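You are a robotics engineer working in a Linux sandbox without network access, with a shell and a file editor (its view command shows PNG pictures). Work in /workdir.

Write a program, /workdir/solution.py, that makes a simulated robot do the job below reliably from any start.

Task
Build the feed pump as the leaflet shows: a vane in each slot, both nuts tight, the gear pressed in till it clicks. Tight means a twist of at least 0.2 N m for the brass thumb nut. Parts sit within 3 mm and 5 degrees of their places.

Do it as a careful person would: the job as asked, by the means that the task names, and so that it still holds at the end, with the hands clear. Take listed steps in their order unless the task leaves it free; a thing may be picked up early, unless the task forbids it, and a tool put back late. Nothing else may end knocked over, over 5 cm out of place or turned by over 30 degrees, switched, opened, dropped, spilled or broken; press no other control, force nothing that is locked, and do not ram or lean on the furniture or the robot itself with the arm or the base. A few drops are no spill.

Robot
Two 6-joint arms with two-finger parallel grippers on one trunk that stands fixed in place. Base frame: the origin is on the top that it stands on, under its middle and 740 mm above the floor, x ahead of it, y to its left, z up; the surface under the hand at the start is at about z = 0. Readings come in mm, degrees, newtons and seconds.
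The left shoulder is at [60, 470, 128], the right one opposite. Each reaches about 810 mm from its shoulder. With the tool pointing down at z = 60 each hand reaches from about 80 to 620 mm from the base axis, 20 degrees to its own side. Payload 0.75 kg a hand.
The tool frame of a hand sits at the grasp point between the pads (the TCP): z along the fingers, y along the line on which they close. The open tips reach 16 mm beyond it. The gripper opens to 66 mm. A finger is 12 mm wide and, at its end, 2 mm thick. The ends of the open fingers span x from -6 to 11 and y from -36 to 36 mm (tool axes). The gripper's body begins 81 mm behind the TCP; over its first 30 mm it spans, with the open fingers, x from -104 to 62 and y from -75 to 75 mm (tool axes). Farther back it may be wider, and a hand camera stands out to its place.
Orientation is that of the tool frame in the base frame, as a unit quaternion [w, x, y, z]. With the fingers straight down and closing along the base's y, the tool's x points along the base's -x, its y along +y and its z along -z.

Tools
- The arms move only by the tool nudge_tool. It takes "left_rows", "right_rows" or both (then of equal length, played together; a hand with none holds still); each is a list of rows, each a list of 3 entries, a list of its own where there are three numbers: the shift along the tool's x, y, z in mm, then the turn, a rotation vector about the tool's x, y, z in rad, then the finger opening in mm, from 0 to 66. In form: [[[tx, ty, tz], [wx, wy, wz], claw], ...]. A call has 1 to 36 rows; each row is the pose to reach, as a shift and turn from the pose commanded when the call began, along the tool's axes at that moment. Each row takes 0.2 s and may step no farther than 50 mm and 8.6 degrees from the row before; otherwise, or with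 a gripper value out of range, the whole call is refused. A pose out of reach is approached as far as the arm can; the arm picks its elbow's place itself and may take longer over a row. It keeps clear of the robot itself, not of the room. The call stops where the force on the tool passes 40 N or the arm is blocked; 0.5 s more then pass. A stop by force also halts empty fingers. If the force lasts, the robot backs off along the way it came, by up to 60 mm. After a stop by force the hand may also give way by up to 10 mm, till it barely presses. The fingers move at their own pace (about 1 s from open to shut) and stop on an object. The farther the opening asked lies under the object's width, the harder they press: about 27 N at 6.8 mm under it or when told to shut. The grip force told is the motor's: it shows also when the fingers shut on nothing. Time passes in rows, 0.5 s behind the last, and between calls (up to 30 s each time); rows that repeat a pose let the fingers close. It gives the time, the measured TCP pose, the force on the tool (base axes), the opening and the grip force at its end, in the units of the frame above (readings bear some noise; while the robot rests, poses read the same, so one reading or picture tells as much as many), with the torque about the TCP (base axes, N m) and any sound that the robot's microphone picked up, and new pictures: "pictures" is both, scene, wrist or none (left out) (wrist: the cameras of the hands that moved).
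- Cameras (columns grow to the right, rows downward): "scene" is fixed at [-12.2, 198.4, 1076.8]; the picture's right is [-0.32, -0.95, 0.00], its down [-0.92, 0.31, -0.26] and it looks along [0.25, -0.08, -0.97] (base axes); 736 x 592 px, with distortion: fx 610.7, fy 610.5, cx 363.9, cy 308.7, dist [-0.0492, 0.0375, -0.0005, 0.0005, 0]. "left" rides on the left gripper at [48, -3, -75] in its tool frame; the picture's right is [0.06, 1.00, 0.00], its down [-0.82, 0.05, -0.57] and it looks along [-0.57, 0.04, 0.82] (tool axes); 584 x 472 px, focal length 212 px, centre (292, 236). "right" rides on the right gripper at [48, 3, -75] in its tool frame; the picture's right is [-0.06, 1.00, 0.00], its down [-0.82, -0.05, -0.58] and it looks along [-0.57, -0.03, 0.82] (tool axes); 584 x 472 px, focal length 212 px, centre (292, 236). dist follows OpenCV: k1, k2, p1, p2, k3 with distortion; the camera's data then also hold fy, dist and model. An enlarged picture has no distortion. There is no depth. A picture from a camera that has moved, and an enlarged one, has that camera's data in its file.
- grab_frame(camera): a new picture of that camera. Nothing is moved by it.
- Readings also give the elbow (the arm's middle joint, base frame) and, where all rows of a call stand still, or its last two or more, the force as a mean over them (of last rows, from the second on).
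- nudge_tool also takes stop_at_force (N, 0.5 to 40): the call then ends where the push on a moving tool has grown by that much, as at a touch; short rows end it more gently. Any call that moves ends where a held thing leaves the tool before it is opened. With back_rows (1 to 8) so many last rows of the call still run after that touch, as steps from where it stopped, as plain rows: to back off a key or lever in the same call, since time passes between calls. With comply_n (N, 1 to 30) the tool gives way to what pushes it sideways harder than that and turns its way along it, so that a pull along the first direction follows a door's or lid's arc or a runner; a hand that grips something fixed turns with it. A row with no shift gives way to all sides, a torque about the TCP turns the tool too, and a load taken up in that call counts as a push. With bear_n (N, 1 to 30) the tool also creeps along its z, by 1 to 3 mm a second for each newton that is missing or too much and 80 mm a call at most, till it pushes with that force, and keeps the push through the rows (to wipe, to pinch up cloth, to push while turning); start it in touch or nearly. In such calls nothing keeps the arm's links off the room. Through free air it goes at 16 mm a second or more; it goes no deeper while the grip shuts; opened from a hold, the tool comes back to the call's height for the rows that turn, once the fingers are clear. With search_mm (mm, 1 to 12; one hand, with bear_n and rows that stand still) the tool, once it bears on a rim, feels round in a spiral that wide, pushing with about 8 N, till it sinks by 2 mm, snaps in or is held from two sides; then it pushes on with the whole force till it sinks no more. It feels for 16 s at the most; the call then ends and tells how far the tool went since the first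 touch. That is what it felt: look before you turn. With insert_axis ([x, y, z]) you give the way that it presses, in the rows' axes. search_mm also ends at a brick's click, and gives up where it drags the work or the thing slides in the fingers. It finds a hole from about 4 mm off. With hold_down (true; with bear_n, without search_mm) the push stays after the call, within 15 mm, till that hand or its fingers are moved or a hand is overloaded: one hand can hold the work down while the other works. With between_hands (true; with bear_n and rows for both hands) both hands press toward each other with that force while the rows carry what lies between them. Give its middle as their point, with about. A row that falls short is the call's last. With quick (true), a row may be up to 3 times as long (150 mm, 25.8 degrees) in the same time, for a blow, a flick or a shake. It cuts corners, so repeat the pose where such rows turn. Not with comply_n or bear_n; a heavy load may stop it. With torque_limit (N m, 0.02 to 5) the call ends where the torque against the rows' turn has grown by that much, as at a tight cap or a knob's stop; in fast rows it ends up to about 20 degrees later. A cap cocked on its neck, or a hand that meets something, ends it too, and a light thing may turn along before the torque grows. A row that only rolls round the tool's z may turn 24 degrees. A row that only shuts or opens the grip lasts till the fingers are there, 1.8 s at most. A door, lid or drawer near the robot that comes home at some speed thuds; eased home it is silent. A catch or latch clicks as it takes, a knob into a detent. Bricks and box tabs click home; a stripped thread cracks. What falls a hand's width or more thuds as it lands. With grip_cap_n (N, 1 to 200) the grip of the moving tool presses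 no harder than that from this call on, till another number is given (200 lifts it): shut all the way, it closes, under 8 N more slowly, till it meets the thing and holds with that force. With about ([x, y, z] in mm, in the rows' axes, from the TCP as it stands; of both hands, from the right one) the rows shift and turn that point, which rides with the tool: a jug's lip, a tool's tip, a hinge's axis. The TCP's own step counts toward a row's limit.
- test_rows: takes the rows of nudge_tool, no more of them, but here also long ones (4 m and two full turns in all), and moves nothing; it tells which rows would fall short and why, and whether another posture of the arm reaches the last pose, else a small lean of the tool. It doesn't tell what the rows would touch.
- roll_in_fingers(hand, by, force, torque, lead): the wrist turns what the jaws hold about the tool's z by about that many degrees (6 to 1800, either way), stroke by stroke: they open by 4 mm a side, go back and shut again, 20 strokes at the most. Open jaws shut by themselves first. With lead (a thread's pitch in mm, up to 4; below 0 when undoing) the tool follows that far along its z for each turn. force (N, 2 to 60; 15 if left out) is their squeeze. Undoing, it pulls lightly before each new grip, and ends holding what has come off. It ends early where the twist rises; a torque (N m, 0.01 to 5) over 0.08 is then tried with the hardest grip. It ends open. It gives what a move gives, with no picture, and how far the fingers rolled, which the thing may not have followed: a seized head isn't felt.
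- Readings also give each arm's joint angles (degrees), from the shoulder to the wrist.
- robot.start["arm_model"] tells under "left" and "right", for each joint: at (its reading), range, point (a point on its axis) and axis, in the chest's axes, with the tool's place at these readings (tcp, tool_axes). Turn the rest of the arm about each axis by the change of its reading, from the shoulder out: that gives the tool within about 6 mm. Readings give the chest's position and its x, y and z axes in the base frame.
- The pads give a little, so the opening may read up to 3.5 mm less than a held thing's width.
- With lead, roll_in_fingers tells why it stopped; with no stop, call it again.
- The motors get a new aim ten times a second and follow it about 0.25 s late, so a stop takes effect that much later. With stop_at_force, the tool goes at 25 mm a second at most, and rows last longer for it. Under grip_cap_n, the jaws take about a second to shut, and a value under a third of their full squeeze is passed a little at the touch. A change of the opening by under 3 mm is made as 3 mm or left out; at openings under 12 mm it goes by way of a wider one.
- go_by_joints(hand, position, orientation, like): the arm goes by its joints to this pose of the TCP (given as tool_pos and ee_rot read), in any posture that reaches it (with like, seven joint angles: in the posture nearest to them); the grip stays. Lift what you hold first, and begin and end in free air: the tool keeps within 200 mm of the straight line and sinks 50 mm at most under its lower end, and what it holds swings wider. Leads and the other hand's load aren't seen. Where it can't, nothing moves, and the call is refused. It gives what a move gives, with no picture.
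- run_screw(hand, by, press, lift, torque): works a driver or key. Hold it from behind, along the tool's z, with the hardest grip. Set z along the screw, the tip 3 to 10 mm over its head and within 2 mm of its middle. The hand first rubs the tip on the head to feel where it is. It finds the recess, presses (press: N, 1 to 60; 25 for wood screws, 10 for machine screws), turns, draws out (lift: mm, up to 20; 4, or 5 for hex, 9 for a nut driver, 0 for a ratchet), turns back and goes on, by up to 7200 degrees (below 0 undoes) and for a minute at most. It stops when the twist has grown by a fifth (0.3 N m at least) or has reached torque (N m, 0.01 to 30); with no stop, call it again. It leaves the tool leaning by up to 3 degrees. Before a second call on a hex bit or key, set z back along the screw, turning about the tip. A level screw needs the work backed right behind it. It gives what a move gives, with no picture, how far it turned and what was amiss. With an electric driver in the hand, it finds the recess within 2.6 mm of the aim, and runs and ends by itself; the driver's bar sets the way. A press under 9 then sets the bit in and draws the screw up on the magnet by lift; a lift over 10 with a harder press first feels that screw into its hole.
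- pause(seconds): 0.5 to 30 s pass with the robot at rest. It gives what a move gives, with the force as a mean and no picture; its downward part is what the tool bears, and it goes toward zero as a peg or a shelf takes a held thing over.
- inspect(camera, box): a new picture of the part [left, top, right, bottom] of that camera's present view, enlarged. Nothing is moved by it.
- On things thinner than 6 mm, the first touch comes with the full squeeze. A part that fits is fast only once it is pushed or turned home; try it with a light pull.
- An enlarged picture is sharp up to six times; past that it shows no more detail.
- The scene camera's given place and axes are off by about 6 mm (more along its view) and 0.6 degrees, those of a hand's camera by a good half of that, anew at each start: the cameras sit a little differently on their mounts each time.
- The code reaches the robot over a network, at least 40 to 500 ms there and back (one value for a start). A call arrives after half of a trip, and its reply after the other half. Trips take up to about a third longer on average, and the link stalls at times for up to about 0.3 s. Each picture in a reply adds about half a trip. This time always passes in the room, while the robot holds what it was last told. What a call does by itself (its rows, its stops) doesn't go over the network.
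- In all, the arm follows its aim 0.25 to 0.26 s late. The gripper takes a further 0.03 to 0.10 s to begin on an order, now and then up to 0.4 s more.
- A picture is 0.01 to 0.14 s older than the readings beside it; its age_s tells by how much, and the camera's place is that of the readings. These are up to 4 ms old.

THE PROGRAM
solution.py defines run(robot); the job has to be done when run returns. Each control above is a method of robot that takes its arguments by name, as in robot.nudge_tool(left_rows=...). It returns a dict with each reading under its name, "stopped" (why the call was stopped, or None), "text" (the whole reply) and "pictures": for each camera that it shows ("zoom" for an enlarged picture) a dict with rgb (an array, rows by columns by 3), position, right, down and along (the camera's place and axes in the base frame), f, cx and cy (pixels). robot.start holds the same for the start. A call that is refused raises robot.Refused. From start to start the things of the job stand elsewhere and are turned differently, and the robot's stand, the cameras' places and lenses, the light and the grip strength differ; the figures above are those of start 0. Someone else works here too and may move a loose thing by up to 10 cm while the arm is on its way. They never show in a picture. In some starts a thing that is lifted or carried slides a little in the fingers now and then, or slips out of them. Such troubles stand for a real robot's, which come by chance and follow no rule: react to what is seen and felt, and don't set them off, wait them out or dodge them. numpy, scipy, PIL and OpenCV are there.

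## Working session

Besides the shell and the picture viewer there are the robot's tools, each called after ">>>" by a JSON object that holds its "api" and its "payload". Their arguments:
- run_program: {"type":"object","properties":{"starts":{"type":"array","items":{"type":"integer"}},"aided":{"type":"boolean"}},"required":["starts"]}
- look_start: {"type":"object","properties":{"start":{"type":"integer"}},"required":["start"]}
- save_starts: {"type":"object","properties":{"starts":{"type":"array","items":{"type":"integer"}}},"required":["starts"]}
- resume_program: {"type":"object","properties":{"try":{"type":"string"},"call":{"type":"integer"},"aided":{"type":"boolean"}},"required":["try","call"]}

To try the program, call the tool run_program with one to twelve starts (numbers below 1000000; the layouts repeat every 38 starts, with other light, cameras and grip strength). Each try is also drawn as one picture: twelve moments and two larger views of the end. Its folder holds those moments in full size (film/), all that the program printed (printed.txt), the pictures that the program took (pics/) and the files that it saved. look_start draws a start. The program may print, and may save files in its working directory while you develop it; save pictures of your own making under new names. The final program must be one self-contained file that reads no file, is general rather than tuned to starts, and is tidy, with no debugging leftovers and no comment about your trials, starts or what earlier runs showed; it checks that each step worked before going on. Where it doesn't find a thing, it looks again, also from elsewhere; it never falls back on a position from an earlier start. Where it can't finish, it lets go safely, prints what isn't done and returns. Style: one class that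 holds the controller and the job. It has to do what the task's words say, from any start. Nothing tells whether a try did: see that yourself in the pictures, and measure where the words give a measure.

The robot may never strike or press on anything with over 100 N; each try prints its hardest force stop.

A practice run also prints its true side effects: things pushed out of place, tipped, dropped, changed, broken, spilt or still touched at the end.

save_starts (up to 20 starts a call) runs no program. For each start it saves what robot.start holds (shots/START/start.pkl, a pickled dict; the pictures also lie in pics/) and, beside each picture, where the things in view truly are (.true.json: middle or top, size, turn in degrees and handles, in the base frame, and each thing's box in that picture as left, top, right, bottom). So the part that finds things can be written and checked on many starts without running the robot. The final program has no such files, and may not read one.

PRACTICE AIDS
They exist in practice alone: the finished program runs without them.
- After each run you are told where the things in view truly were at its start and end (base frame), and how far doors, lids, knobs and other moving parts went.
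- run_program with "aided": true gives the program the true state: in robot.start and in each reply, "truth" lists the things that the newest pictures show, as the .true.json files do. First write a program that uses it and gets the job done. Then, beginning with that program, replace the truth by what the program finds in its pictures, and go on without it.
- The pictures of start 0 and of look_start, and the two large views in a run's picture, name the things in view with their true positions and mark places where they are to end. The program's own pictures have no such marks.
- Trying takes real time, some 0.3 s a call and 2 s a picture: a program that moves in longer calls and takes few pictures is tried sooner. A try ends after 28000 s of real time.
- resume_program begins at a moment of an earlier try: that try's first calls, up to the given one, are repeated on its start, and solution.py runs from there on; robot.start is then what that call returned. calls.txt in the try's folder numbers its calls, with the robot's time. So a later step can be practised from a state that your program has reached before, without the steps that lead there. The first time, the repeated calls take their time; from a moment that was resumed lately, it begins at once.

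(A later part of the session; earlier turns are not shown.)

>>> {"api": "run_program", "payload": {"starts": [77,78,81,97,110,111,99,85,94,104,92,113]}}

```text
start 77: the program ran to its end; ended at 840 s after 547 calls; force stops 0; side effects: none; picture: runs/036_start77/film.png
truly, at the start (base frame, mm): feed pump block middle [300.0, 100.0, 41.0], turned -90.0 degrees; bronze wear plate middle [393.0, 257.0, 15.0], turned -91.0 degrees; pump liner middle [248.0, 299.0, 10.0], turned -87.0 degrees; pump rotor middle [437.0, 132.0, 20.0], turned 56.0 degrees; pump vane middle [434.0, -129.0, 10.0], turned -114.0 degrees; pump vane middle [163.0, -78.0, 10.0], turned -10.0 degrees; pump vane middle [215.0, 9.0, 10.0], turned 50.0 degrees; pump cover middle [139.0, 159.0, 5.0], turned 141.0 degrees; brass thumb nut middle [408.0, 3.0, 8.0], turned -41.0 degrees; brass thumb nut middle [233.0, -48.0, 8.0], turned -77.0 degrees; drive gear middle [381.0, 64.0, 21.0], turned -170.0 degrees; shaft rack middle [370.0, -100.0, 13.0], turned -90.0 degrees; vane rack middle [290.0, -100.0, 6.0], turned -90.0 degrees; plate rest middle [393.0, 257.0, 6.0], turned -91.0 degrees; leaflet middle [597.0, 129.0, 133.0], turned -86.0 degrees
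truly, at the end (base frame, mm): feed pump block middle [300.0, 100.0, 41.0], turned -90.0 degrees; bronze wear plate middle [300.0, 100.0, 35.0], turned -90.0 degrees; pump liner middle [300.0, 100.0, 47.0], turned -90.0 degrees; pump rotor middle [300.0, 103.0, 37.0], turned 90.0 degrees; pump vane middle [315.0, 103.0, 47.0], turned 0.0 degrees; pump vane middle [300.0, 118.0, 47.0], turned -90.0 degrees; pump vane middle [300.0, 88.0, 47.0], turned 90.0 degrees; pump vane middle [48.0, 54.0, 10.0], turned -28.0 degrees; pump cover middle [139.0, 159.0, 5.0], turned 141.0 degrees; brass thumb nut middle [408.0, 3.0, 8.0], turned -41.0 degrees; brass thumb nut middle [233.0, -48.0, 8.0], turned -77.0 degrees; drive gear middle [381.0, 64.0, 21.0], turned -170.0 degrees; scrap tray middle [275.0, -515.0, 13.0], turned -90.0 degrees; sooty nozzle middle [275.0, -700.0, 121.0], turned -90.0 degrees; leaflet middle [569.0, -700.0, 133.0], turned -90.0 degrees
Setback: the fingers did not get hold of the vane
Setback: the fingers did not get hold of the vane
Setback: the fingers did not get hold of the vane
Setback: the fingers did not get hold of the vane
Setback: the fingers did not get hold of the vane
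Setback: the fingers did not get hold of the vane
Setback: the fingers did not get hold of the vane
Setback: the fingers did not get hold of the vane
Setback: the fingers did not get hold of the vane
Setback: the fingers did not get hold of the vane
Setback: the fingers did not get hold of the vane
Setback: the fingers did not get hold of the vane
Giving up, as it went wrong too often. Not done: fit a vane, fit a cover, fit a nut, fit a nut, fit a gear

start 78: the program ran to its end; ended at 923 s after 436 calls; force stops 0; side effects: none; picture: runs/036_start78/film.png
truly, at the start (base frame, mm): feed pump block middle [254.0, 116.0, 41.0], turned -92.0 degrees; bronze wear plate middle [351.0, 233.0, 15.0], turned -86.0 degrees; pump liner middle [282.0, -58.0, 10.0], turned -81.0 degrees; pump rotor middle [192.0, -15.0, 20.0], turned -53.0 degrees; pump vane middle [75.0, -221.0, 10.0], turned -29.0 degrees; pump vane middle [138.0, -181.0, 10.0], turned -154.0 degrees; pump vane middle [127.0, -90.0, 10.0], turned -173.0 degrees; pump vane middle [279.0, -221.0, 3.0], turned 77.0 degrees; pump cover middle [125.0, 189.0, 5.0], turned -83.0 degrees; brass thumb nut middle [196.0, -98.0, 8.0], turned 173.0 degrees; brass thumb nut middle [384.0, -167.0, 8.0], turned -16.0 degrees; drive gear middle [256.0, -369.0, 21.0], turned 164.0 degrees; shaft rack middle [320.0, -200.0, 13.0], turned -90.0 degrees; vane rack middle [254.0, -204.0, 6.0], turned -93.0 degrees; plate rest middle [351.0, 233.0, 6.0], turned -86.0 degrees; leaflet middle [544.0, 76.0, 133.0], turned -98.0 degrees
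truly, at the end (base frame, mm): feed pump block middle [254.0, 116.0, 41.0], turned -92.0 degrees; bronze wear plate middle [254.0, 115.0, 35.0], turned -92.0 degrees; pump liner middle [255.0, 116.0, 47.0], turned -92.0 degrees; pump rotor middle [254.0, 119.0, 37.0], turned -2.0 degrees; pump vane middle [254.0, 103.0, 47.0], turned 89.0 degrees; pump vane middle [269.0, 118.0, 47.0], turned 177.0 degrees; pump vane middle [255.0, 134.0, 47.0], turned 90.0 degrees; pump vane middle [279.0, -221.0, 3.0], turned 77.0 degrees; pump cover middle [125.0, 189.0, 5.0], turned -83.0 degrees; brass thumb nut middle [196.0, -98.0, 8.0], turned 173.0 degrees; brass thumb nut middle [384.0, -167.0, 8.0], turned -16.0 degrees; drive gear middle [256.0, -369.0, 21.0], turned 164.0 degrees; scrap tray middle [225.0, -615.0, 13.0], turned -90.0 degrees; shaft rack middle [320.0, -199.0, 13.0], turned -90.0 degrees; vane rack middle [254.0, -204.0, 6.0], turned -93.0 degrees
Setback: the fingers did not get hold of the vane
Setback: the vane is not where it was
Setback: the vane is not where it was
Setback: the vane is not where it was
Setback: the vane is not where it was
Setback: the vane is not where it was
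Setback: the vane is not where it was
Setback: the vane is not where it was
Setback: the vane is not where it was
Setback: the vane is not where it was
Setback: the vane is not where it was
Setback: the vane is not where it was
Giving up, as it went wrong too often. Not done: fit a vane, fit a cover, fit a nut, fit a nut, fit a gear

start 81: the program ran to its end; ended at 1360 s after 739 calls; force stops 0; side effects: none; picture: runs/036_start81/film.png
truly, at the start (base frame, mm): feed pump block middle [300.0, 171.0, 41.0], turned -92.0 degrees; bronze wear plate middle [411.0, 383.0, 15.0], turned -110.0 degrees; pump liner middle [121.0, 266.0, 10.0], turned 131.0 degrees; pump rotor middle [407.0, 179.0, 20.0], turned -34.0 degrees; pump vane middle [339.0, -192.0, 10.0], turned -140.0 degrees; pump vane middle [299.0, -105.0, 3.0], turned 80.0 degrees; pump vane middle [446.0, 127.0, 10.0], turned 58.0 degrees; pump vane middle [231.0, 99.0, 10.0], turned -102.0 degrees; pump cover middle [84.0, 155.0, 5.0], turned -164.0 degrees; brass thumb nut middle [79.0, 37.0, 8.0], turned 142.0 degrees; brass thumb nut middle [197.0, 45.0, 8.0], turned -130.0 degrees; drive gear middle [187.0, 147.0, 21.0], turned 77.0 degrees; scrap tray middle [275.0, -465.0, 13.0], turned -90.0 degrees; sooty nozzle middle [275.0, -650.0, 121.0], turned -90.0 degrees; leaflet middle [569.0, -650.0, 133.0], turned -90.0 degrees; plate rest middle [411.0, 383.0, 6.0], turned -110.0 degrees
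truly, at the end (base frame, mm): feed pump block middle [299.0, 171.0, 41.0], turned -92.0 degrees; bronze wear plate middle [299.0, 171.0, 35.0], turned -92.0 degrees; pump liner middle [299.0, 171.0, 47.0], turned 88.0 degrees; pump rotor middle [300.0, 174.0, 37.0], turned -2.0 degrees; pump vane middle [299.0, 158.0, 47.0], turned -93.0 degrees; pump cover middle [300.0, 170.0, 62.0], turned -92.0 degrees; brass thumb nut middle [301.0, 208.0, 74.0], turned -25.0 degrees; brass thumb nut middle [298.0, 134.0, 74.0], turned -143.0 degrees; drive gear middle [300.0, 174.0, 64.0], turned 97.0 degrees; sooty nozzle middle [275.0, -650.0, 121.0], turned -90.0 degrees; scrap tray middle [275.0, -465.0, 13.0], turned -90.0 degrees; plate rest middle [411.0, 383.0, 6.0], turned -110.0 degrees; leaflet middle [569.0, -650.0, 133.0], turned -90.0 degrees; new nozzle middle [275.0, -800.0, 27.0], turned -90.0 degrees
Setback: the fingers did not get hold of the vane
Setback: the fingers did not get hold of the vane
Setback: the fingers did not get hold of the vane
Setback: the fingers did not get hold of the vane
Setback: the nut is not where it was
Setback: stopped in row 11 (left hand): the held thing left the tool; the commanded pose is now the measured one
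The pump is built.

start 97: the program ran to its end; ended at 1561 s after 849 calls; force stops 0; side effects: none; picture: runs/036_start97/film.png
truly, at the start (base frame, mm): feed pump block middle [248.0, 341.0, 41.0], turned 52.0 degrees; bronze wear plate middle [429.0, 390.0, 15.0], turned -122.0 degrees; pump liner middle [401.0, 252.0, 10.0], turned -58.0 degrees; pump rotor middle [159.0, -10.0, 20.0], turned 69.0 degrees; pump vane middle [98.0, 355.0, 10.0], turned -162.0 degrees; pump vane middle [358.0, -84.0, 10.0], turned -79.0 degrees; pump vane middle [331.0, -114.0, 10.0], turned 75.0 degrees; pump vane middle [460.0, 122.0, 10.0], turned -31.0 degrees; pump cover middle [314.0, 536.0, 5.0], turned 150.0 degrees; brass thumb nut middle [119.0, 146.0, 8.0], turned 74.0 degrees; brass thumb nut middle [41.0, 153.0, 8.0], turned -67.0 degrees; drive gear middle [225.0, -44.0, 21.0], turned -142.0 degrees; sooty nozzle middle [275.0, -550.0, 121.0], turned -90.0 degrees; leaflet middle [569.0, -550.0, 133.0], turned -90.0 degrees; scrap tray middle [275.0, -365.0, 13.0], turned -90.0 degrees; plate rest middle [429.0, 390.0, 6.0], turned -122.0 degrees
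truly, at the end (base frame, mm): feed pump block middle [252.0, 334.0, 41.0], turned 43.0 degrees; bronze wear plate middle [252.0, 334.0, 35.0], turned 43.0 degrees; pump liner middle [251.0, 334.0, 47.0], turned 43.0 degrees; pump vane middle [372.0, 236.0, 10.0], turned 121.0 degrees; pump cover middle [252.0, 334.0, 62.0], turned 43.0 degrees; brass thumb nut middle [225.0, 309.0, 74.0], turned 73.0 degrees; brass thumb nut middle [279.0, 360.0, 74.0], turned -87.0 degrees; drive gear middle [250.0, 332.0, 64.0], turned -68.0 degrees; sooty nozzle middle [275.0, -550.0, 121.0], turned -90.0 degrees; scrap tray middle [275.0, -365.0, 13.0], turned -90.0 degrees; leaflet middle [569.0, -550.0, 133.0], turned -90.0 degrees; new nozzle middle [275.0, -700.0, 27.0], turned -90.0 degrees; plate rest middle [429.0, 390.0, 6.0], turned -122.0 degrees
Setback: the vane does not go in
Setback: stopped in row 10 (left hand): the held thing left the tool; the commanded pose is now the measured one
Setback: stopped in row 6 (left hand): the held thing left the tool; the commanded pose is now the measured one
The pump is built.

start 110: the program ran to its end; ended at 1397 s after 642 calls; force stops 0; side effects: none; picture: runs/036_start110/film.png
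truly, at the start (base frame, mm): feed pump block middle [404.0, 128.0, 41.0], turned 107.0 degrees; bronze wear plate middle [433.0, 345.0, 15.0], turned -62.0 degrees; pump liner middle [198.0, 191.0, 10.0], turned -76.0 degrees; pump rotor middle [150.0, 79.0, 20.0], turned -148.0 degrees; pump vane middle [447.0, -24.0, 10.0], turned -157.0 degrees; pump vane middle [316.0, 287.0, 10.0], turned -174.0 degrees; pump vane middle [249.0, 23.0, 10.0], turned 132.0 degrees; pump vane middle [63.0, -41.0, 10.0], turned -148.0 degrees; pump cover middle [302.0, 367.0, 5.0], turned 128.0 degrees; brass thumb nut middle [438.0, -100.0, 8.0], turned -75.0 degrees; brass thumb nut middle [292.0, 144.0, 8.0], turned 178.0 degrees; drive gear middle [304.0, 66.0, 21.0], turned 137.0 degrees; shaft rack middle [370.0, -50.0, 13.0], turned -90.0 degrees; vane rack middle [290.0, -50.0, 6.0], turned -90.0 degrees; plate rest middle [433.0, 345.0, 6.0], turned -62.0 degrees; leaflet middle [606.0, 129.0, 133.0], turned -88.0 degrees
truly, at the end (base frame, mm): feed pump block middle [401.0, 128.0, 41.0], turned 104.0 degrees; bronze wear plate middle [401.0, 129.0, 35.0], turned 104.0 degrees; pump liner middle [400.0, 129.0, 47.0], turned -76.0 degrees; pump rotor middle [401.0, 125.0, 37.0], turned -79.0 degrees; pump vane middle [398.0, 140.0, 47.0], turned 103.0 degrees; pump vane middle [404.0, 111.0, 47.0], turned 102.0 degrees; pump cover middle [400.0, 128.0, 62.0], turned 104.0 degrees; brass thumb nut middle [410.0, 92.0, 74.0], turned -44.0 degrees; brass thumb nut middle [392.0, 164.0, 74.0], turned 148.0 degrees; drive gear middle [401.0, 125.0, 64.0], turned 152.0 degrees; sooty nozzle middle [275.0, -650.0, 121.0], turned -90.0 degrees; scrap tray middle [275.0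, -465.0, 13.0], turned -90.0 degrees; leaflet middle [569.0, -650.0, 133.0], turned -90.0 degrees; plate rest middle [433.0, 345.0, 6.0], turned -62.0 degrees; new nozzle middle [275.0, -800.0, 27.0], turned -90.0 degrees
Setback: stopped in row 12 (left hand): the held thing left the tool; the commanded pose is now the measured one
Setback: stopped in row 10 (left hand): the held thing left the tool; the commanded pose is now the measured one
The pump is built.

start 111: the program ran to its end; ended at 1345 s after 672 calls; force stops 0; side effects: none; picture: runs/036_start111/film.png
truly, at the start (base frame, mm): feed pump block middle [319.0, 171.0, 41.0], turned 45.0 degrees; bronze wear plate middle [332.0, 346.0, 15.0], turned -62.0 degrees; pump liner middle [145.0, 252.0, 10.0], turned 78.0 degrees; pump rotor middle [367.0, -185.0, 20.0], turned 178.0 degrees; pump vane middle [116.0, -131.0, 10.0], turned -19.0 degrees; pump vane middle [243.0, 21.0, 10.0], turned -13.0 degrees; pump vane middle [436.0, 99.0, 10.0], turned 93.0 degrees; pump vane middle [326.0, 55.0, 10.0], turned 135.0 degrees; pump cover middle [158.0, 113.0, 5.0], turned 71.0 degrees; brass thumb nut middle [137.0, 22.0, 8.0], turned -45.0 degrees; brass thumb nut middle [428.0, -88.0, 8.0], turned 115.0 degrees; drive gear middle [240.0, -208.0, 21.0], turned -153.0 degrees; shaft rack middle [370.0, -50.0, 13.0], turned -90.0 degrees; vane rack middle [290.0, -50.0, 6.0], turned -90.0 degrees; leaflet middle [569.0, 65.0, 133.0], turned -89.0 degrees; plate rest middle [332.0, 346.0, 6.0], turned -62.0 degrees
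truly, at the end (base frame, mm): feed pump block middle [320.0, 170.0, 41.0], turned 46.0 degrees; bronze wear plate middle [319.0, 170.0, 35.0], turned 47.0 degrees; pump liner middle [320.0, 170.0, 47.0], turned 46.0 degrees; pump rotor middle [318.0, 168.0, 37.0], turned 136.0 degrees; pump vane middle [306.0, 179.0, 47.0], turned -44.0 degrees; pump vane middle [328.0, 158.0, 47.0], turned 136.0 degrees; pump cover middle [320.0, 170.0, 62.0], turned 46.0 degrees; brass thumb nut middle [345.0, 197.0, 74.0], turned -44.0 degrees; brass thumb nut middle [294.0, 143.0, 74.0], turned -37.0 degrees; drive gear middle [318.0, 168.0, 64.0], turned 169.0 degrees; sooty nozzle middle [275.0, -650.0, 121.0], turned -90.0 degrees; scrap tray middle [275.0, -465.0, 13.0], turned -90.0 degrees; plate rest middle [332.0, 346.0, 6.0], turned -62.0 degrees; leaflet middle [569.0, -650.0, 133.0], turned -90.0 degrees; new nozzle middle [275.0, -800.0, 27.0], turned -90.0 degrees
Setback: stopped in row 10 (left hand): the held thing left the tool; the commanded pose is now the measured one
Setback: the gear is not where it was
The pump is built.

start 99: the program ran to its end; ended at 1196 s after 752 calls; force stops 0; side effects: none; picture: runs/036_start99/film.png
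truly, at the start (base frame, mm): feed pump block middle [334.0, 86.0, 41.0], turned -95.0 degrees; bronze wear plate middle [334.0, 245.0, 15.0], turned -88.0 degrees; pump liner middle [201.0, 343.0, 10.0], turned 31.0 degrees; pump rotor middle [439.0, -216.0, 20.0], turned -77.0 degrees; pump vane middle [132.0, -92.0, 10.0], turned 0.0 degrees; pump vane middle [431.0, -23.0, 10.0], turned 135.0 degrees; pump vane middle [250.0, -46.0, 10.0], turned -11.0 degrees; pump vane middle [436.0, 6.0, 10.0], turned 16.0 degrees; pump cover middle [93.0, 112.0, 5.0], turned -141.0 degrees; brass thumb nut middle [254.0, 172.0, 8.0], turned 82.0 degrees; brass thumb nut middle [217.0, -107.0, 8.0], turned 70.0 degrees; drive gear middle [438.0, 158.0, 21.0], turned 68.0 degrees; plate rest middle [334.0, 245.0, 6.0], turned -88.0 degrees; shaft rack middle [370.0, -150.0, 13.0], turned -90.0 degrees; vane rack middle [290.0, -150.0, 6.0], turned -90.0 degrees; leaflet middle [617.0, -23.0, 133.0], turned -89.0 degrees
truly, at the end (base frame, mm): feed pump block middle [335.0, 85.0, 41.0], turned -96.0 degrees; bronze wear plate middle [335.0, 86.0, 35.0], turned -96.0 degrees; pump liner middle [335.0, 85.0, 47.0], turned 84.0 degrees; pump rotor middle [335.0, 88.0, 37.0], turned -4.0 degrees; pump vane middle [335.0, 73.0, 47.0], turned -95.0 degrees; pump cover middle [335.0, 85.0, 62.0], turned -96.0 degrees; brass thumb nut middle [331.0, 49.0, 74.0], turned 45.0 degrees; brass thumb nut middle [339.0, 122.0, 74.0], turned 9.0 degrees; drive gear middle [335.0, 88.0, 64.0], turned 54.0 degrees; scrap tray middle [275.0, -565.0, 13.0], turned -90.0 degrees; vane rack middle [290.0, -150.0, 6.0], turned -90.0 degrees; shaft rack middle [370.0, -150.0, 13.0], turned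 -90.0 degrees
Setback: the liner is not where it was
Setback: the vane does not go in
Setback: the vane does not go in
The pump is built.

start 85: the program ran to its end; ended at 1428 s after 766 calls; force stops 0; side effects: none; picture: runs/036_start85/film.png
truly, at the start (base frame, mm): feed pump block middle [258.0, 495.0, 41.0], turned 38.0 degrees; bronze wear plate middle [411.0, 447.0, 15.0], turned -64.0 degrees; pump liner middle [62.0, 280.0, 10.0], turned 79.0 degrees; pump rotor middle [416.0, -63.0, 20.0], turned 26.0 degrees; pump vane middle [310.0, 222.0, 10.0], turned -90.0 degrees; pump vane middle [225.0, -87.0, 10.0], turned -120.0 degrees; pump vane middle [407.0, 203.0, 10.0], turned -54.0 degrees; pump vane middle [198.0, 144.0, 10.0], turned -9.0 degrees; pump cover middle [216.0, 289.0, 5.0], turned 51.0 degrees; brass thumb nut middle [66.0, 77.0, 8.0], turned 138.0 degrees; brass thumb nut middle [390.0, 353.0, 8.0], turned -38.0 degrees; drive gear middle [459.0, 61.0, 21.0], turned -56.0 degrees; sooty nozzle middle [275.0, -550.0, 121.0], turned -90.0 degrees; leaflet middle [569.0, -550.0, 133.0], turned -90.0 degrees; scrap tray middle [275.0, -365.0, 13.0], turned -90.0 degrees; new nozzle middle [275.0, -700.0, 27.0], turned -90.0 degrees
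truly, at the end (base frame, mm): feed pump block middle [263.0, 481.0, 41.0], turned 45.0 degrees; bronze wear plate middle [264.0, 481.0, 35.0], turned 45.0 degrees; pump liner middle [264.0, 481.0, 47.0], turned -135.0 degrees; pump rotor middle [261.0, 478.0, 37.0], turned -140.0 degrees; pump vane middle [250.0, 469.0, 47.0], turned 40.0 degrees; pump vane middle [273.0, 489.0, 47.0], turned 43.0 degrees; pump vane middle [271.0, 468.0, 47.0], turned -49.0 degrees; pump cover middle [264.0, 480.0, 62.0], turned 45.0 degrees; brass thumb nut middle [237.0, 455.0, 74.0], turned 129.0 degrees; brass thumb nut middle [289.0, 507.0, 74.0], turned -111.0 degrees; drive gear middle [261.0, 478.0, 64.0], turned 25.0 degrees; sooty nozzle middle [275.0, -550.0, 121.0], turned -90.0 degrees; scrap tray middle [275.0, -365.0, 13.0], turned -90.0 degrees; leaflet middle [569.0, -550.0, 133.0], turned -90.0 degrees; plate rest middle [411.0, 447.0, 6.0], turned -64.0 degrees; new nozzle middle [275.0, -700.0, 27.0], turned -90.0 degrees
Setback: the liner slipped out
Setback: the nut slipped out
Setback: stopped in row 10 (left hand): the held thing left the tool; the commanded pose is now the measured one
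Setback: stopped in row 8 (left hand): the held thing left the tool; the commanded pose is now the measured one
Setback: stopped in row 7 (left hand): the held thing left the tool; the commanded pose is now the measured one
Setback: the nut is not where it was
The pump is built.

start 94: the program ran to its end; ended at 1246 s after 637 calls; force stops 0; side effects: none; picture: runs/036_start94/film.png
truly, at the start (base frame, mm): feed pump block middle [271.0, 39.0, 41.0], turned 74.0 degrees; bronze wear plate middle [407.0, 199.0, 15.0], turned -73.0 degrees; pump liner middle [286.0, 263.0, 10.0], turned -33.0 degrees; pump rotor middle [76.0, -163.0, 20.0], turned -123.0 degrees; pump vane middle [247.0, -88.0, 10.0], turned 41.0 degrees; pump vane middle [388.0, 84.0, 10.0], turned 103.0 degrees; pump vane middle [361.0, -3.0, 10.0], turned 104.0 degrees; pump vane middle [483.0, -33.0, 10.0], turned -7.0 degrees; pump cover middle [145.0, 296.0, 5.0], turned 132.0 degrees; brass thumb nut middle [344.0, -321.0, 8.0], turned -51.0 degrees; brass thumb nut middle [397.0, 23.0, 8.0], turned 10.0 degrees; drive gear middle [144.0, -138.0, 21.0], turned -78.0 degrees; plate rest middle [407.0, 199.0, 6.0], turned -73.0 degrees; shaft rack middle [370.0, -150.0, 13.0], turned -90.0 degrees; vane rack middle [290.0, -150.0, 6.0], turned -90.0 degrees; leaflet middle [619.0, 118.0, 133.0], turned -85.0 degrees
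truly, at the end (base frame, mm): feed pump block middle [273.0, 51.0, 41.0], turned 70.0 degrees; bronze wear plate middle [273.0, 51.0, 35.0], turned 70.0 degrees; pump liner middle [273.0, 51.0, 47.0], turned -110.0 degrees; pump vane middle [276.0, 62.0, 47.0], turned 75.0 degrees; pump vane middle [268.0, 34.0, 47.0], turned 73.0 degrees; pump vane middle [286.0, 44.0, 47.0], turned 163.0 degrees; pump vane middle [256.0, 53.0, 47.0], turned -16.0 degrees; pump cover middle [274.0, 51.0, 62.0], turned 70.0 degrees; brass thumb nut middle [261.0, 16.0, 74.0], turned -99.0 degrees; brass thumb nut middle [285.0, 86.0, 74.0], turned -5.0 degrees; drive gear middle [272.0, 48.0, 64.0], turned -89.0 degrees; scrap tray middle [275.0, -565.0, 13.0], turned -90.0 degrees; vane rack middle [290.0, -150.0, 6.0], turned -90.0 degrees; shaft rack middle [370.0, -150.0, 13.0], turned -90.0 degrees
Setback: stopped in row 5 (right hand): the held thing left the tool; the commanded pose is now the measured one
The pump is built.

start 104: the program ran to its end; ended at 425 s after 192 calls; force stops 0; side effects: none; picture: runs/036_start104/film.png
truly, at the start (base frame, mm): feed pump block middle [352.0, 85.0, 41.0], turned 176.0 degrees; bronze wear plate middle [374.0, 332.0, 15.0], turned -77.0 degrees; pump liner middle [151.0, 187.0, 10.0], turned -153.0 degrees; pump rotor middle [219.0, -107.0, 20.0], turned -55.0 degrees; pump vane middle [449.0, -13.0, 10.0], turned 13.0 degrees; pump vane middle [40.0, -68.0, 10.0], turned 128.0 degrees; pump vane middle [306.0, 20.0, 10.0], turned -118.0 degrees; pump vane middle [229.0, -13.0, 10.0], turned 111.0 degrees; pump cover middle [252.0, 422.0, 5.0], turned 134.0 degrees; brass thumb nut middle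 [90.0, 1.0, 8.0], turned 16.0 degrees; brass thumb nut middle [448.0, -58.0, 8.0], turned 142.0 degrees; drive gear middle [155.0, 101.0, 21.0], turned -103.0 degrees; shaft rack middle [370.0, -100.0, 13.0], turned -90.0 degrees; vane rack middle [290.0, -100.0, 6.0], turned -90.0 degrees; plate rest middle [374.0, 332.0, 6.0], turned -77.0 degrees; leaflet middle [611.0, 12.0, 133.0], turned -95.0 degrees
truly, at the end (base frame, mm): feed pump block middle [352.0, 85.0, 41.0], turned 176.0 degrees; bronze wear plate middle [352.0, 85.0, 35.0], turned 176.0 degrees; pump liner middle [151.0, 187.0, 10.0], turned -153.0 degrees; pump rotor middle [219.0, -107.0, 20.0], turned -55.0 degrees; pump vane middle [449.0, -13.0, 10.0], turned 13.0 degrees; pump vane middle [40.0, -68.0, 10.0], turned 128.0 degrees; pump vane middle [306.0, 20.0, 10.0], turned -118.0 degrees; pump vane middle [229.0, -13.0, 10.0], turned 111.0 degrees; pump cover middle [252.0, 422.0, 5.0], turned 134.0 degrees; brass thumb nut middle [90.0, 1.0, 8.0], turned 16.0 degrees; brass thumb nut middle [448.0, -58.0, 8.0], turned 142.0 degrees; drive gear middle [155.0, 101.0, 21.0], turned -103.0 degrees; scrap tray middle [275.0, -515.0, 13.0], turned -90.0 degrees; sooty nozzle middle [275.0, -700.0, 121.0], turned -90.0 degrees; plate rest middle [374.0, 332.0, 6.0], turned -77.0 degrees; vane rack middle [290.0, -100.0, 6.0], turned -90.0 degrees
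Setback: the plate slipped out
Giving up, as the plate is nowhere to be seen. Not done: fit a plate, fit a liner, fit a rotor, fit a vane, fit a vane, fit a vane, fit a vane, fit a cover, fit a nut, fit a nut, fit a gear

start 92: the program ran to its end; ended at 1024 s after 545 calls; force stops 0; side effects: none; picture: runs/036_start92/film.png
truly, at the start (base frame, mm): feed pump block middle [268.0, 207.0, 41.0], turned -104.0 degrees; bronze wear plate middle [386.0, 426.0, 15.0], turned -95.0 degrees; pump liner middle [419.0, 152.0, 10.0], turned 123.0 degrees; pump rotor middle [55.0, 108.0, 20.0], turned 100.0 degrees; pump vane middle [178.0, 255.0, 10.0], turned 18.0 degrees; pump vane middle [191.0, 228.0, 10.0], turned 85.0 degrees; pump vane middle [398.0, 315.0, 10.0], turned -129.0 degrees; pump vane middle [426.0, 3.0, 10.0], turned 55.0 degrees; pump cover middle [268.0, 419.0, 5.0], turned 96.0 degrees; brass thumb nut middle [238.0, -147.0, 8.0], turned 157.0 degrees; brass thumb nut middle [498.0, -46.0, 8.0], turned -44.0 degrees; drive gear middle [184.0, 20.0, 21.0], turned 142.0 degrees; sooty nozzle middle [275.0, -600.0, 121.0], turned -90.0 degrees; scrap tray middle [275.0, -415.0, 13.0], turned -90.0 degrees; leaflet middle [569.0, -600.0, 133.0], turned -90.0 degrees; plate rest middle [386.0, 426.0, 6.0], turned -95.0 degrees
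truly, at the end (base frame, mm): feed pump block middle [275.0, 202.0, 41.0], turned -111.0 degrees; bronze wear plate middle [275.0, 202.0, 35.0], turned -111.0 degrees; pump liner middle [276.0, 202.0, 47.0], turned 69.0 degrees; pump vane middle [271.0, 190.0, 47.0], turned -108.0 degrees; pump vane middle [291.0, 200.0, 47.0], turned 159.0 degrees; pump vane middle [263.0, 210.0, 47.0], turned 160.0 degrees; pump vane middle [282.0, 219.0, 47.0], turned 69.0 degrees; pump cover middle [276.0, 202.0, 62.0], turned -111.0 degrees; brass thumb nut middle [289.0, 237.0, 74.0], turned 137.0 degrees; brass thumb nut middle [262.0, 168.0, 74.0], turned -31.0 degrees; drive gear middle [277.0, 205.0, 64.0], turned 120.0 degrees; sooty nozzle middle [275.0, -600.0, 121.0], turned -90.0 degrees; scrap tray middle [275.0, -415.0, 13.0], turned -90.0 degrees; plate rest middle [386.0, 426.0, 6.0], turned -95.0 degrees; leaflet middle [569.0, -600.0, 133.0], turned -90.0 degrees; new nozzle middle [275.0, -750.0, 27.0], turned -90.0 degrees
Setback: stopped in row 7 (left hand): the held thing left the tool; the commanded pose is now the measured one
The pump is built.

start 113: the program ran to its end; ended at 1376 s after 772 calls; force stops 0; side effects: none; picture: runs/036_start113/film.png
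truly, at the start (base frame, mm): feed pump block middle [286.0, 94.0, 41.0], turned -87.0 degrees; bronze wear plate middle [389.0, 160.0, 15.0], turned -112.0 degrees; pump liner middle [320.0, 370.0, 10.0], turned -103.0 degrees; pump rotor middle [158.0, -12.0, 20.0], turned -9.0 degrees; pump vane middle [157.0, -249.0, 10.0], turned 8.0 degrees; pump vane middle [419.0, 50.0, 10.0], turned 108.0 degrees; pump vane middle [232.0, -109.0, 10.0], turned -56.0 degrees; pump vane middle [187.0, -174.0, 10.0], turned -167.0 degrees; pump cover middle [191.0, 326.0, 5.0], turned 126.0 degrees; brass thumb nut middle [367.0, -19.0, 8.0], turned 106.0 degrees; brass thumb nut middle [153.0, 158.0, 8.0], turned 73.0 degrees; drive gear middle [446.0, -238.0, 21.0], turned -66.0 degrees; shaft rack middle [370.0, -150.0, 13.0], turned -90.0 degrees; vane rack middle [290.0, -150.0, 6.0], turned -90.0 degrees; plate rest middle [389.0, 160.0, 6.0], turned -112.0 degrees; leaflet middle [594.0, 25.0, 133.0], turned -94.0 degrees
truly, at the end (base frame, mm): feed pump block middle [283.0, 89.0, 41.0], turned -94.0 degrees; bronze wear plate middle [283.0, 89.0, 35.0], turned -94.0 degrees; pump liner middle [283.0, 89.0, 47.0], turned -94.0 degrees; pump vane middle [280.0, 72.0, 47.0], turned 84.0 degrees; pump vane middle [286.0, 106.0, 47.0], turned -102.0 degrees; pump vane middle [269.0, 95.0, 47.0], turned 167.0 degrees; pump cover middle [283.0, 88.0, 62.0], turned -94.0 degrees; brass thumb nut middle [280.0, 52.0, 74.0], turned 66.0 degrees; brass thumb nut middle [286.0, 126.0, 74.0], turned -18.0 degrees; drive gear middle [283.0, 92.0, 64.0], turned -161.0 degrees; scrap tray middle [275.0, -565.0, 13.0], turned -90.0 degrees; vane rack middle [290.0, -150.0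, 6.0], turned -90.0 degrees; shaft rack middle [370.0, -150.0, 13.0], turned -90.0 degrees
Setback: the vane does not go in
Setback: stopped in row 10 (left hand): the held thing left the tool; the commanded pose is now the measured one
Setback: stopped in row 10 (left hand): the held thing left the tool; the commanded pose is now the measured one
Setback: stopped in row 7 (left hand): the held thing left the tool; the commanded pose is now the measured one
Setback: stopped in row 10 (left hand): the held thing left the tool; the commanded pose is now the measured one
The pump is built.
```

```bash
cd /workdir && wc -l src/*.py && cat src/a_geometry.py
```

```text
  291 src/a_geometry.py
  292 src/b_vision.py
  523 src/c_arm.py
  196 src/d_survey.py
  154 src/e_plan.py
  341 src/f_job.py
 1797 total
"""Builds the feed pump. Lengths are in mm, angles in rad, poses are 4 x 4 matrices."""
from collections import Counter
from itertools import combinations
from types import SimpleNamespace as Record

import cv2
import numpy as np

DEG = np.pi / 180
HANDS = ('left', 'right')
JOINTS = [0, 1, 3, 4, 5, 6]


# ---------------------------------------------------------------- poses

def rotation(vector):
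    return cv2.Rodrigues(np.asarray(vector, float))[0]


def rotation_vector(R):
    return cv2.Rodrigues(np.ascontiguousarray(R))[0].ravel()


def pose(position=(0, 0, 0), R=np.eye(3)):
    T = np.eye(4)
    T[:3, :3], T[:3, 3] = R, position
    return T


def upright(x=0, y=0, z=0, yaw=0):
    return pose((x, y, z), rotation((0, 0, yaw)))


def inverse(T):
    return pose(-T[:3, :3].T @ T[:3, 3], T[:3, :3].T)


def carry(T, points):
    return np.asarray(points, float) @ T[:3, :3].T + T[:3, 3]


def difference(A, B):
    """The shift and the turn, in base axes, that lead from pose A to pose B."""
    return np.r_[B[:3, 3] - A[:3, 3], rotation_vector(B[:3, :3] @ A[:3, :3].T)]


def displaced(T, step):
    return pose(T[:3, 3] + step[:3], rotation(step[3:]) @ T[:3, :3])


def raised(T, height):
    return upright(z=height) @ T


def heading(T):
    return np.arctan2(T[1, 0], T[0, 0])


def wrapped(angle, period=2 * np.pi):
    return (angle + period / 2) % period - period / 2


def lever(arm):
    """Maps a shift and turn of one point to those of a point that lies `arm` further on."""
    L = np.eye(6)
    L[:3, 3:] = np.cross(np.eye(3), arm).T
    return L


def from_quaternion(quaternion):
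    w, v = quaternion[0], np.array(quaternion[1:], float)
    size = np.linalg.norm(v)
    return rotation(v / max(size, 1e-9) * 2 * np.arctan2(size, w))


def to_quaternion(R):
    v = rotation_vector(R)
    angle = np.linalg.norm(v)
    return [float(c) for c in np.r_[np.cos(angle / 2), v / max(angle, 1e-9) * np.sin(angle / 2)]]


def tool_down(position, yaw, lean=0):
    """Fingers down and the camera's side toward `yaw`; a positive lean lowers that side."""
    return pose(position, rotation((0, 0, yaw)) @ rotation((0, lean, 0)) @ np.diag([1., -1, -1]))


# ---------------------------------------------------------------- shapes of the parts

def line(a, b, step=1.5):
    """Edge samples as rows of point and direction."""
    a, b = np.array(a, float), np.array(b, float)
    length = np.linalg.norm(b - a)
    along = np.linspace(.6, length - .6, max(2, int(length / step)))[:, None]
    return np.c_[a + along * (b - a) / length, np.tile((b - a) / length, (len(along), 1))]


def ring(x, y, z, radius, step=1.):
    a = np.linspace(0, 2 * np.pi, max(12, int(2 * np.pi * radius / step)), endpoint=False)
    return np.c_[x + radius * np.cos(a), y + radius * np.sin(a), 0 * a + z, -np.sin(a), np.cos(a), 0 * a]


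def loop(corners, z, step=1.5):
    return np.vstack([line([*a, z], [*b, z], step) for a, b in zip(corners, np.roll(corners, -1, 0))])


def oblong(a, b, chamfer=0):
    quarter = [(a, b - chamfer), (a - chamfer, b)] if chamfer else [(a, b)]
    half = quarter + [(-x, y) for x, y in quarter[::-1]]
    return np.array(half + [(-x, -y) for x, y in half], float)


def disc(x, y, radius):
    return ring(x, y, 0, radius, radius / 3.2)[:, :2]


def prism(corners, low, high):
    """A convex solid: its corners, and its faces as rows of outward normal and offset."""
    side = np.roll(corners, -1, 0) - corners
    n = np.c_[side[:, 1], -side[:, 0]] / np.linalg.norm(side, axis=1)[:, None]
    faces = np.vstack([np.c_[n, 0 * n[:, 0], (n * corners).sum(1)], [0, 0, 1, high], [0, 0, -1, -low]])
    return Record(faces=faces, corners=np.array([(*c, z) for c in corners for z in (low, high)]))


def shape(top, edges, solids, rods=(), holes=(), period=2 * np.pi):
    """`rods` are upright cylinders (x, y, radius, low, high), `holes` run right through at (x, radius)."""
    edges = np.vstack(edges)
    corners = np.vstack([s.corners for s in solids] or [edges[:, :3]])
    return Record(top=top, edges=edges, solids=[s.faces for s in solids], corners=corners, rods=rods, holes=holes,
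                  period=period, size=np.linalg.norm(edges[:, :2], axis=1).max(), rest=np.eye(4))


def bore(x, top, radius, chamfer=.8, step=1.):
    return np.vstack([ring(x, 0, top, radius + chamfer, step), ring(x, 0, top - chamfer, radius, step)])


def plate_shape(top, centre_hole, marks=(), period=2 * np.pi):
    outline, holes = oblong(48, 28, 9), [(-STUD_X, 4.45), (STUD_X, 4.45), centre_hole]
    edges = [loop(outline, top), loop(outline, 0), *marks] + [bore(x, top, r, step=.8 + r / 20) for x, r in holes]
    return shape(top, edges, [prism(outline, 0, top - .8)], holes=holes, period=period)


def block_shape():
    outline, studs = oblong(62, 36, 7), [(x, 0, 4, 63, 80) for x in (-STUD_X, STUD_X)]
    edges = [loop(outline, 31, 2), loop(outline, 0, 2), ring(BORE_X, 0, 31, 7.5)]
    edges += [ring(x, 0, z, radius, .6) for x in (-STUD_X, STUD_X) for z, radius in ((STUD_TOP, 2.8), (80.8, 4))]
    solids = [prism(outline, 0, 31)] + [prism(disc(x, 0, 4), 31, 80.8) for x in (-STUD_X, STUD_X)]
    return shape(31, edges, solids + [prism(oblong(82, 8), 7, 23)], studs)


def rotor_shape():
    rim = ring(0, 0, 39, 20.7)
    edges = [bore(0, 39, 5.3, .9), rim[np.abs(rim[:, :2]).min(1) > 4]]
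    slot = [(20.5, 3.27, 39), (8.05, 3.27, 39), (8.05, -3.27, 39), (20.5, -3.27, 39)]
    for quarter in range(4):
        corners = carry(upright(yaw=quarter * np.pi / 2), slot)
        edges += [line(a, b, 1) for a, b in zip(corners, corners[1:])]
    solids = [prism(disc(0, 0, 21), 20, 38), prism(disc(0, 0, 7), 0, 20)]
    return shape(39, edges, solids, [(0, 0, 21, 21, 38), (0, 0, 7, 1, 19)], period=np.pi / 2)


def box_shape(a, b, top, step=1.5):
    outline = oblong(a, b)
    edges = [loop(outline, top, step), loop(outline, 0, step)] + [line([*c, 0], [*c, top], step) for c in outline]
    return shape(top, edges, [prism(outline, 0, top)], period=np.pi)


def turned_shape(steps, rings):
    """A round part seen from any side: `steps` are (radius, low, high), `rings` are (height, radius)."""
    rings = rings + [(z, radius - .2) for radius, *ends in steps for z in ends]
    solids = [prism(disc(0, 0, radius - .3), low, high) for radius, low, high in steps]
    return shape(steps[-1][2], [ring(0, 0, *r) for r in rings], solids, [(0, 0, *step) for step in steps])


def fallen(form, tilt, roll=0, period=2 * np.pi):
    """The shape as it rests when it is rolled about its own axis and tipped over."""
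    turn = pose(R=rotation((0, tilt * DEG, 0)) @ rotation((0, 0, roll * DEG)))
    points = carry(turn, form.edges[:, :3])
    low, high = points.min(0), points.max(0)
    rest = pose(np.r_[-(low + high)[:2] / 2, -low[2]]) @ turn
    points = carry(rest, form.edges[:, :3])
    return Record(**dict(vars(form), rest=rest, period=period, top=np.percentile(points[:, 2], 60) if period else
                         points[np.hypot(*points[:, :2].T) > form.size - 1, 2].max(),
                         size=np.linalg.norm(points[:, :2], axis=1).max()))


STUD_X, STUD_TOP, BORE_X, REST_TOP = 37, 82, -3, 12
SHAPES = {
    'block': block_shape(),
    'plate': plate_shape(5, (BORE_X, 7.4), [ring(BORE_X, y, 5, 1.8) for y in (-17, 17)]),
    'liner': plate_shape(20, (0, 24.8), period=np.pi),
    'cover': plate_shape(10, (BORE_X, 5.6)),
    'rotor': rotor_shape(),
    'vane': box_shape(5.85, 2.35, 18.9, .7),
    'nut': shape(15, [ring(0, 0, 15, 12.25), bore(0, 15, 3.95, 1, .7)],
                 [prism(disc(0, 0, 13), 5, 14), prism(disc(0, 0, 8), 0, 5)], period=0),
    'gear': shape(41, [ring(0, 0, 41, 16.9), ring(0, 0, 41, 11.8)],
                  [prism(disc(0, 0, 17.5), 30, 41), prism(disc(0, 0, 4.8), 0, 30)], period=0),
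}
ROUND = {
    'rotor': (turned_shape([(7, 0, 20), (21, 20, 39)], [(39, 5.8)]), 55),
    'gear': (turned_shape([(4.8, 0, 30), (17.2, 30, 41)], [(41, 11.8)]), 67.4),
    'nut': (turned_shape([(8, 0, 5), (12.7, 5, 15)], [(0, 4.4), (15, 4.4)]), 46),
}
FALLEN = {kind: [fallen(form, slant), fallen(form, 90), fallen(form, 180, period=0)]
          for kind, (form, slant) in ROUND.items()}
FALLEN['vane'] = [fallen(SHAPES['vane'], 90, roll, np.pi) for roll in (0, 90)]

# A part's weight. How it is held: the height of the fingertips on it, their shift along the tool's x, the tool's
# headings. How it goes in: its foot's height on the block, the heights above that at which it enters and at which
# it comes to rest, the height of what is under the fingertips, the headings that suit, and how far to let go.
BOTH_WAYS, QUARTERS, ALL_ROUND = (np.arange(0, 360, step) * DEG for step in (180, 90, 30))
HANDLING = {kind: Record(**dict(zip(('weight', 'tips', 'shift', 'grips', 'seat', 'entry', 'landing', 'floor',
                                     'headings', 'release'), values))) for kind, values in {
    'plate': (2, -2, -3, BOTH_WAYS, 32, 50, 0, 33, [0], 10),
    'liner': (4.5, 7, -3, BOTH_WAYS, 37, 45, 0, 32, BOTH_WAYS, 10),
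    'rotor': (2, 29, 0, QUARTERS + 45 * DEG, 17, 20, 0, 57, QUARTERS, 6),
    'vane': (0, 11.5, 0, BOTH_WAYS, 37, 19, 0, 57, BOTH_WAYS, 4),
    'cover': (1.3, 1.8, -3, BOTH_WAYS, 57, 25, 0, 32, [0], 10),
    'nut': (.4, 4, 2.5, ALL_ROUND, 67, 15, 7.3, 67, ALL_ROUND, 10),
    'gear': (.7, 31, 0, ALL_ROUND, 42.5, 24.5, 1, 67, ALL_ROUND, 8),
}.items()}
MIDDLES = {'rotor': 30, 'vane': 9.45, 'nut': 10.5, 'gear': 35.5}
SLOT_RADIUS = 14.8
LOOKALIKES = [('block',), ('vane',), ('plate', 'liner', 'cover'), ('rotor', 'nut', 'gear')]
KIT = ['block', 'plate', 'liner', 'rotor', 'vane', 'vane', 'vane', 'vane', 'cover', 'nut', 'nut', 'gear']


def flanks(rods, eye):
    """The outlines of upright cylinders as seen from `eye`."""
    edges = []
    for x, y, radius, low, high in rods:
        away = eye[:2] - (x, y)
        distance = np.linalg.norm(away)
        for side in (-1, 1) if distance > 1.5 * radius else ():
            a = np.arctan2(away[1], away[0]) + side * np.arccos(radius / distance)
            foot = (x + radius * np.cos(a), y + radius * np.sin(a))
            edges.append(line([*foot, low], [*foot, high]))
    return edges


def concealed(points, eye, form, margin=0.):
    """Which points the shape, widened by `margin`, hides from `eye`; all in the shape's frame."""
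    behind, rays = np.zeros(len(points), bool), eye - points
    for faces in form.solids:
        room = faces[:, 3] + margin * (faces[:, 2] == 0) - .02 - points @ faces[:, :3].T
        rate = rays @ faces[:, :3].T
        hit = room / np.where(np.abs(rate) < 1e-9, 1e-9, rate)
        behind |= np.where(rate < 0, hit, 0).max(1) < np.where(rate >= 0, hit, 1).min(1)
    for x, radius in form.holes:
        mouths = [points + rays * np.maximum((z - points[:, 2:]) / (rays[:, 2:] + 1e-9), 0) for z in (0, form.top - .8)]
        behind &= np.max([np.hypot(m[:, 0] - x, m[:, 1]) for m in mouths], axis=0) > radius - .1 - margin / 2
    return behind


def surroundings(form, T, margin):
    """Points that enclose a shape at pose T with a margin."""
    points = carry(T, form.edges[:, :3])
    return np.vstack([points + (x, y, 0) for x, y in disc(0, 0, margin)])


def gap_to(form, T, points):
    """How far the points are outside a shape at pose T; below zero inside."""
    local = carry(inverse(T), points)
    return np.min([(local @ faces[:, :3].T - faces[:, 3]).max(-1) for faces in form.solids], axis=0)


def visible_edges(form, T, eye):
    """The edge samples, in the shape's frame, that face `eye` when the shape has pose T."""
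    eye = carry(inverse(T), eye)
    edges = np.vstack([form.edges] + flanks(form.rods, eye))
    return edges[~concealed(edges[:, :3], eye, form)]


def finger_corners(opening, side):
    """One finger's outline for its camera: outer edge, tip, inner edge (tool frame)."""
    corners = np.array([(12.5, 10.9, -4.6), (8.4, 1.8, 15.9), (8.4, 0, 15.9), (-1.5, 0, 16), (-16.3, 4.1, -24.6)])
    return (corners + (0, opening / 2, 0)) * (1, side, 1)


def hand_points(opening):
    """Points on the outside of the hand (tool frame), each with the room that it should have."""
    fingers = [(x, side * (opening / 2 + y), 16 - h, 2.5 + h / 20) for side in (-1, 1)
               for h in (0, 5, 10, 15, 20, 26, 33, 42, 56, 72)
               for x, y in ((8.4 + .2 * h, 2 + .44 * h), (-.1 * h, 2 + .44 * h), (-1.5 - .37 * h, .1 * h), (8.4, 0))]
    outline = [(x, y) for x in (-104, -65, 62) for y in (-22, 0, 22)]
    outline += [(x, y) for x in (-35, 0, 35) for y in (-75, -48, 48, 75)]
    body = [(x, y, z, 15) for x, y in outline for z in (-81, -111)] + [(58, y, -68, 12) for y in (-22, 22)]
    wrist = [(x, y, z, 15) for x, y in disc(0, 0, 45)[::2] for z in (-150, -200)]
    return np.array(fingers + body + wrist)
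```

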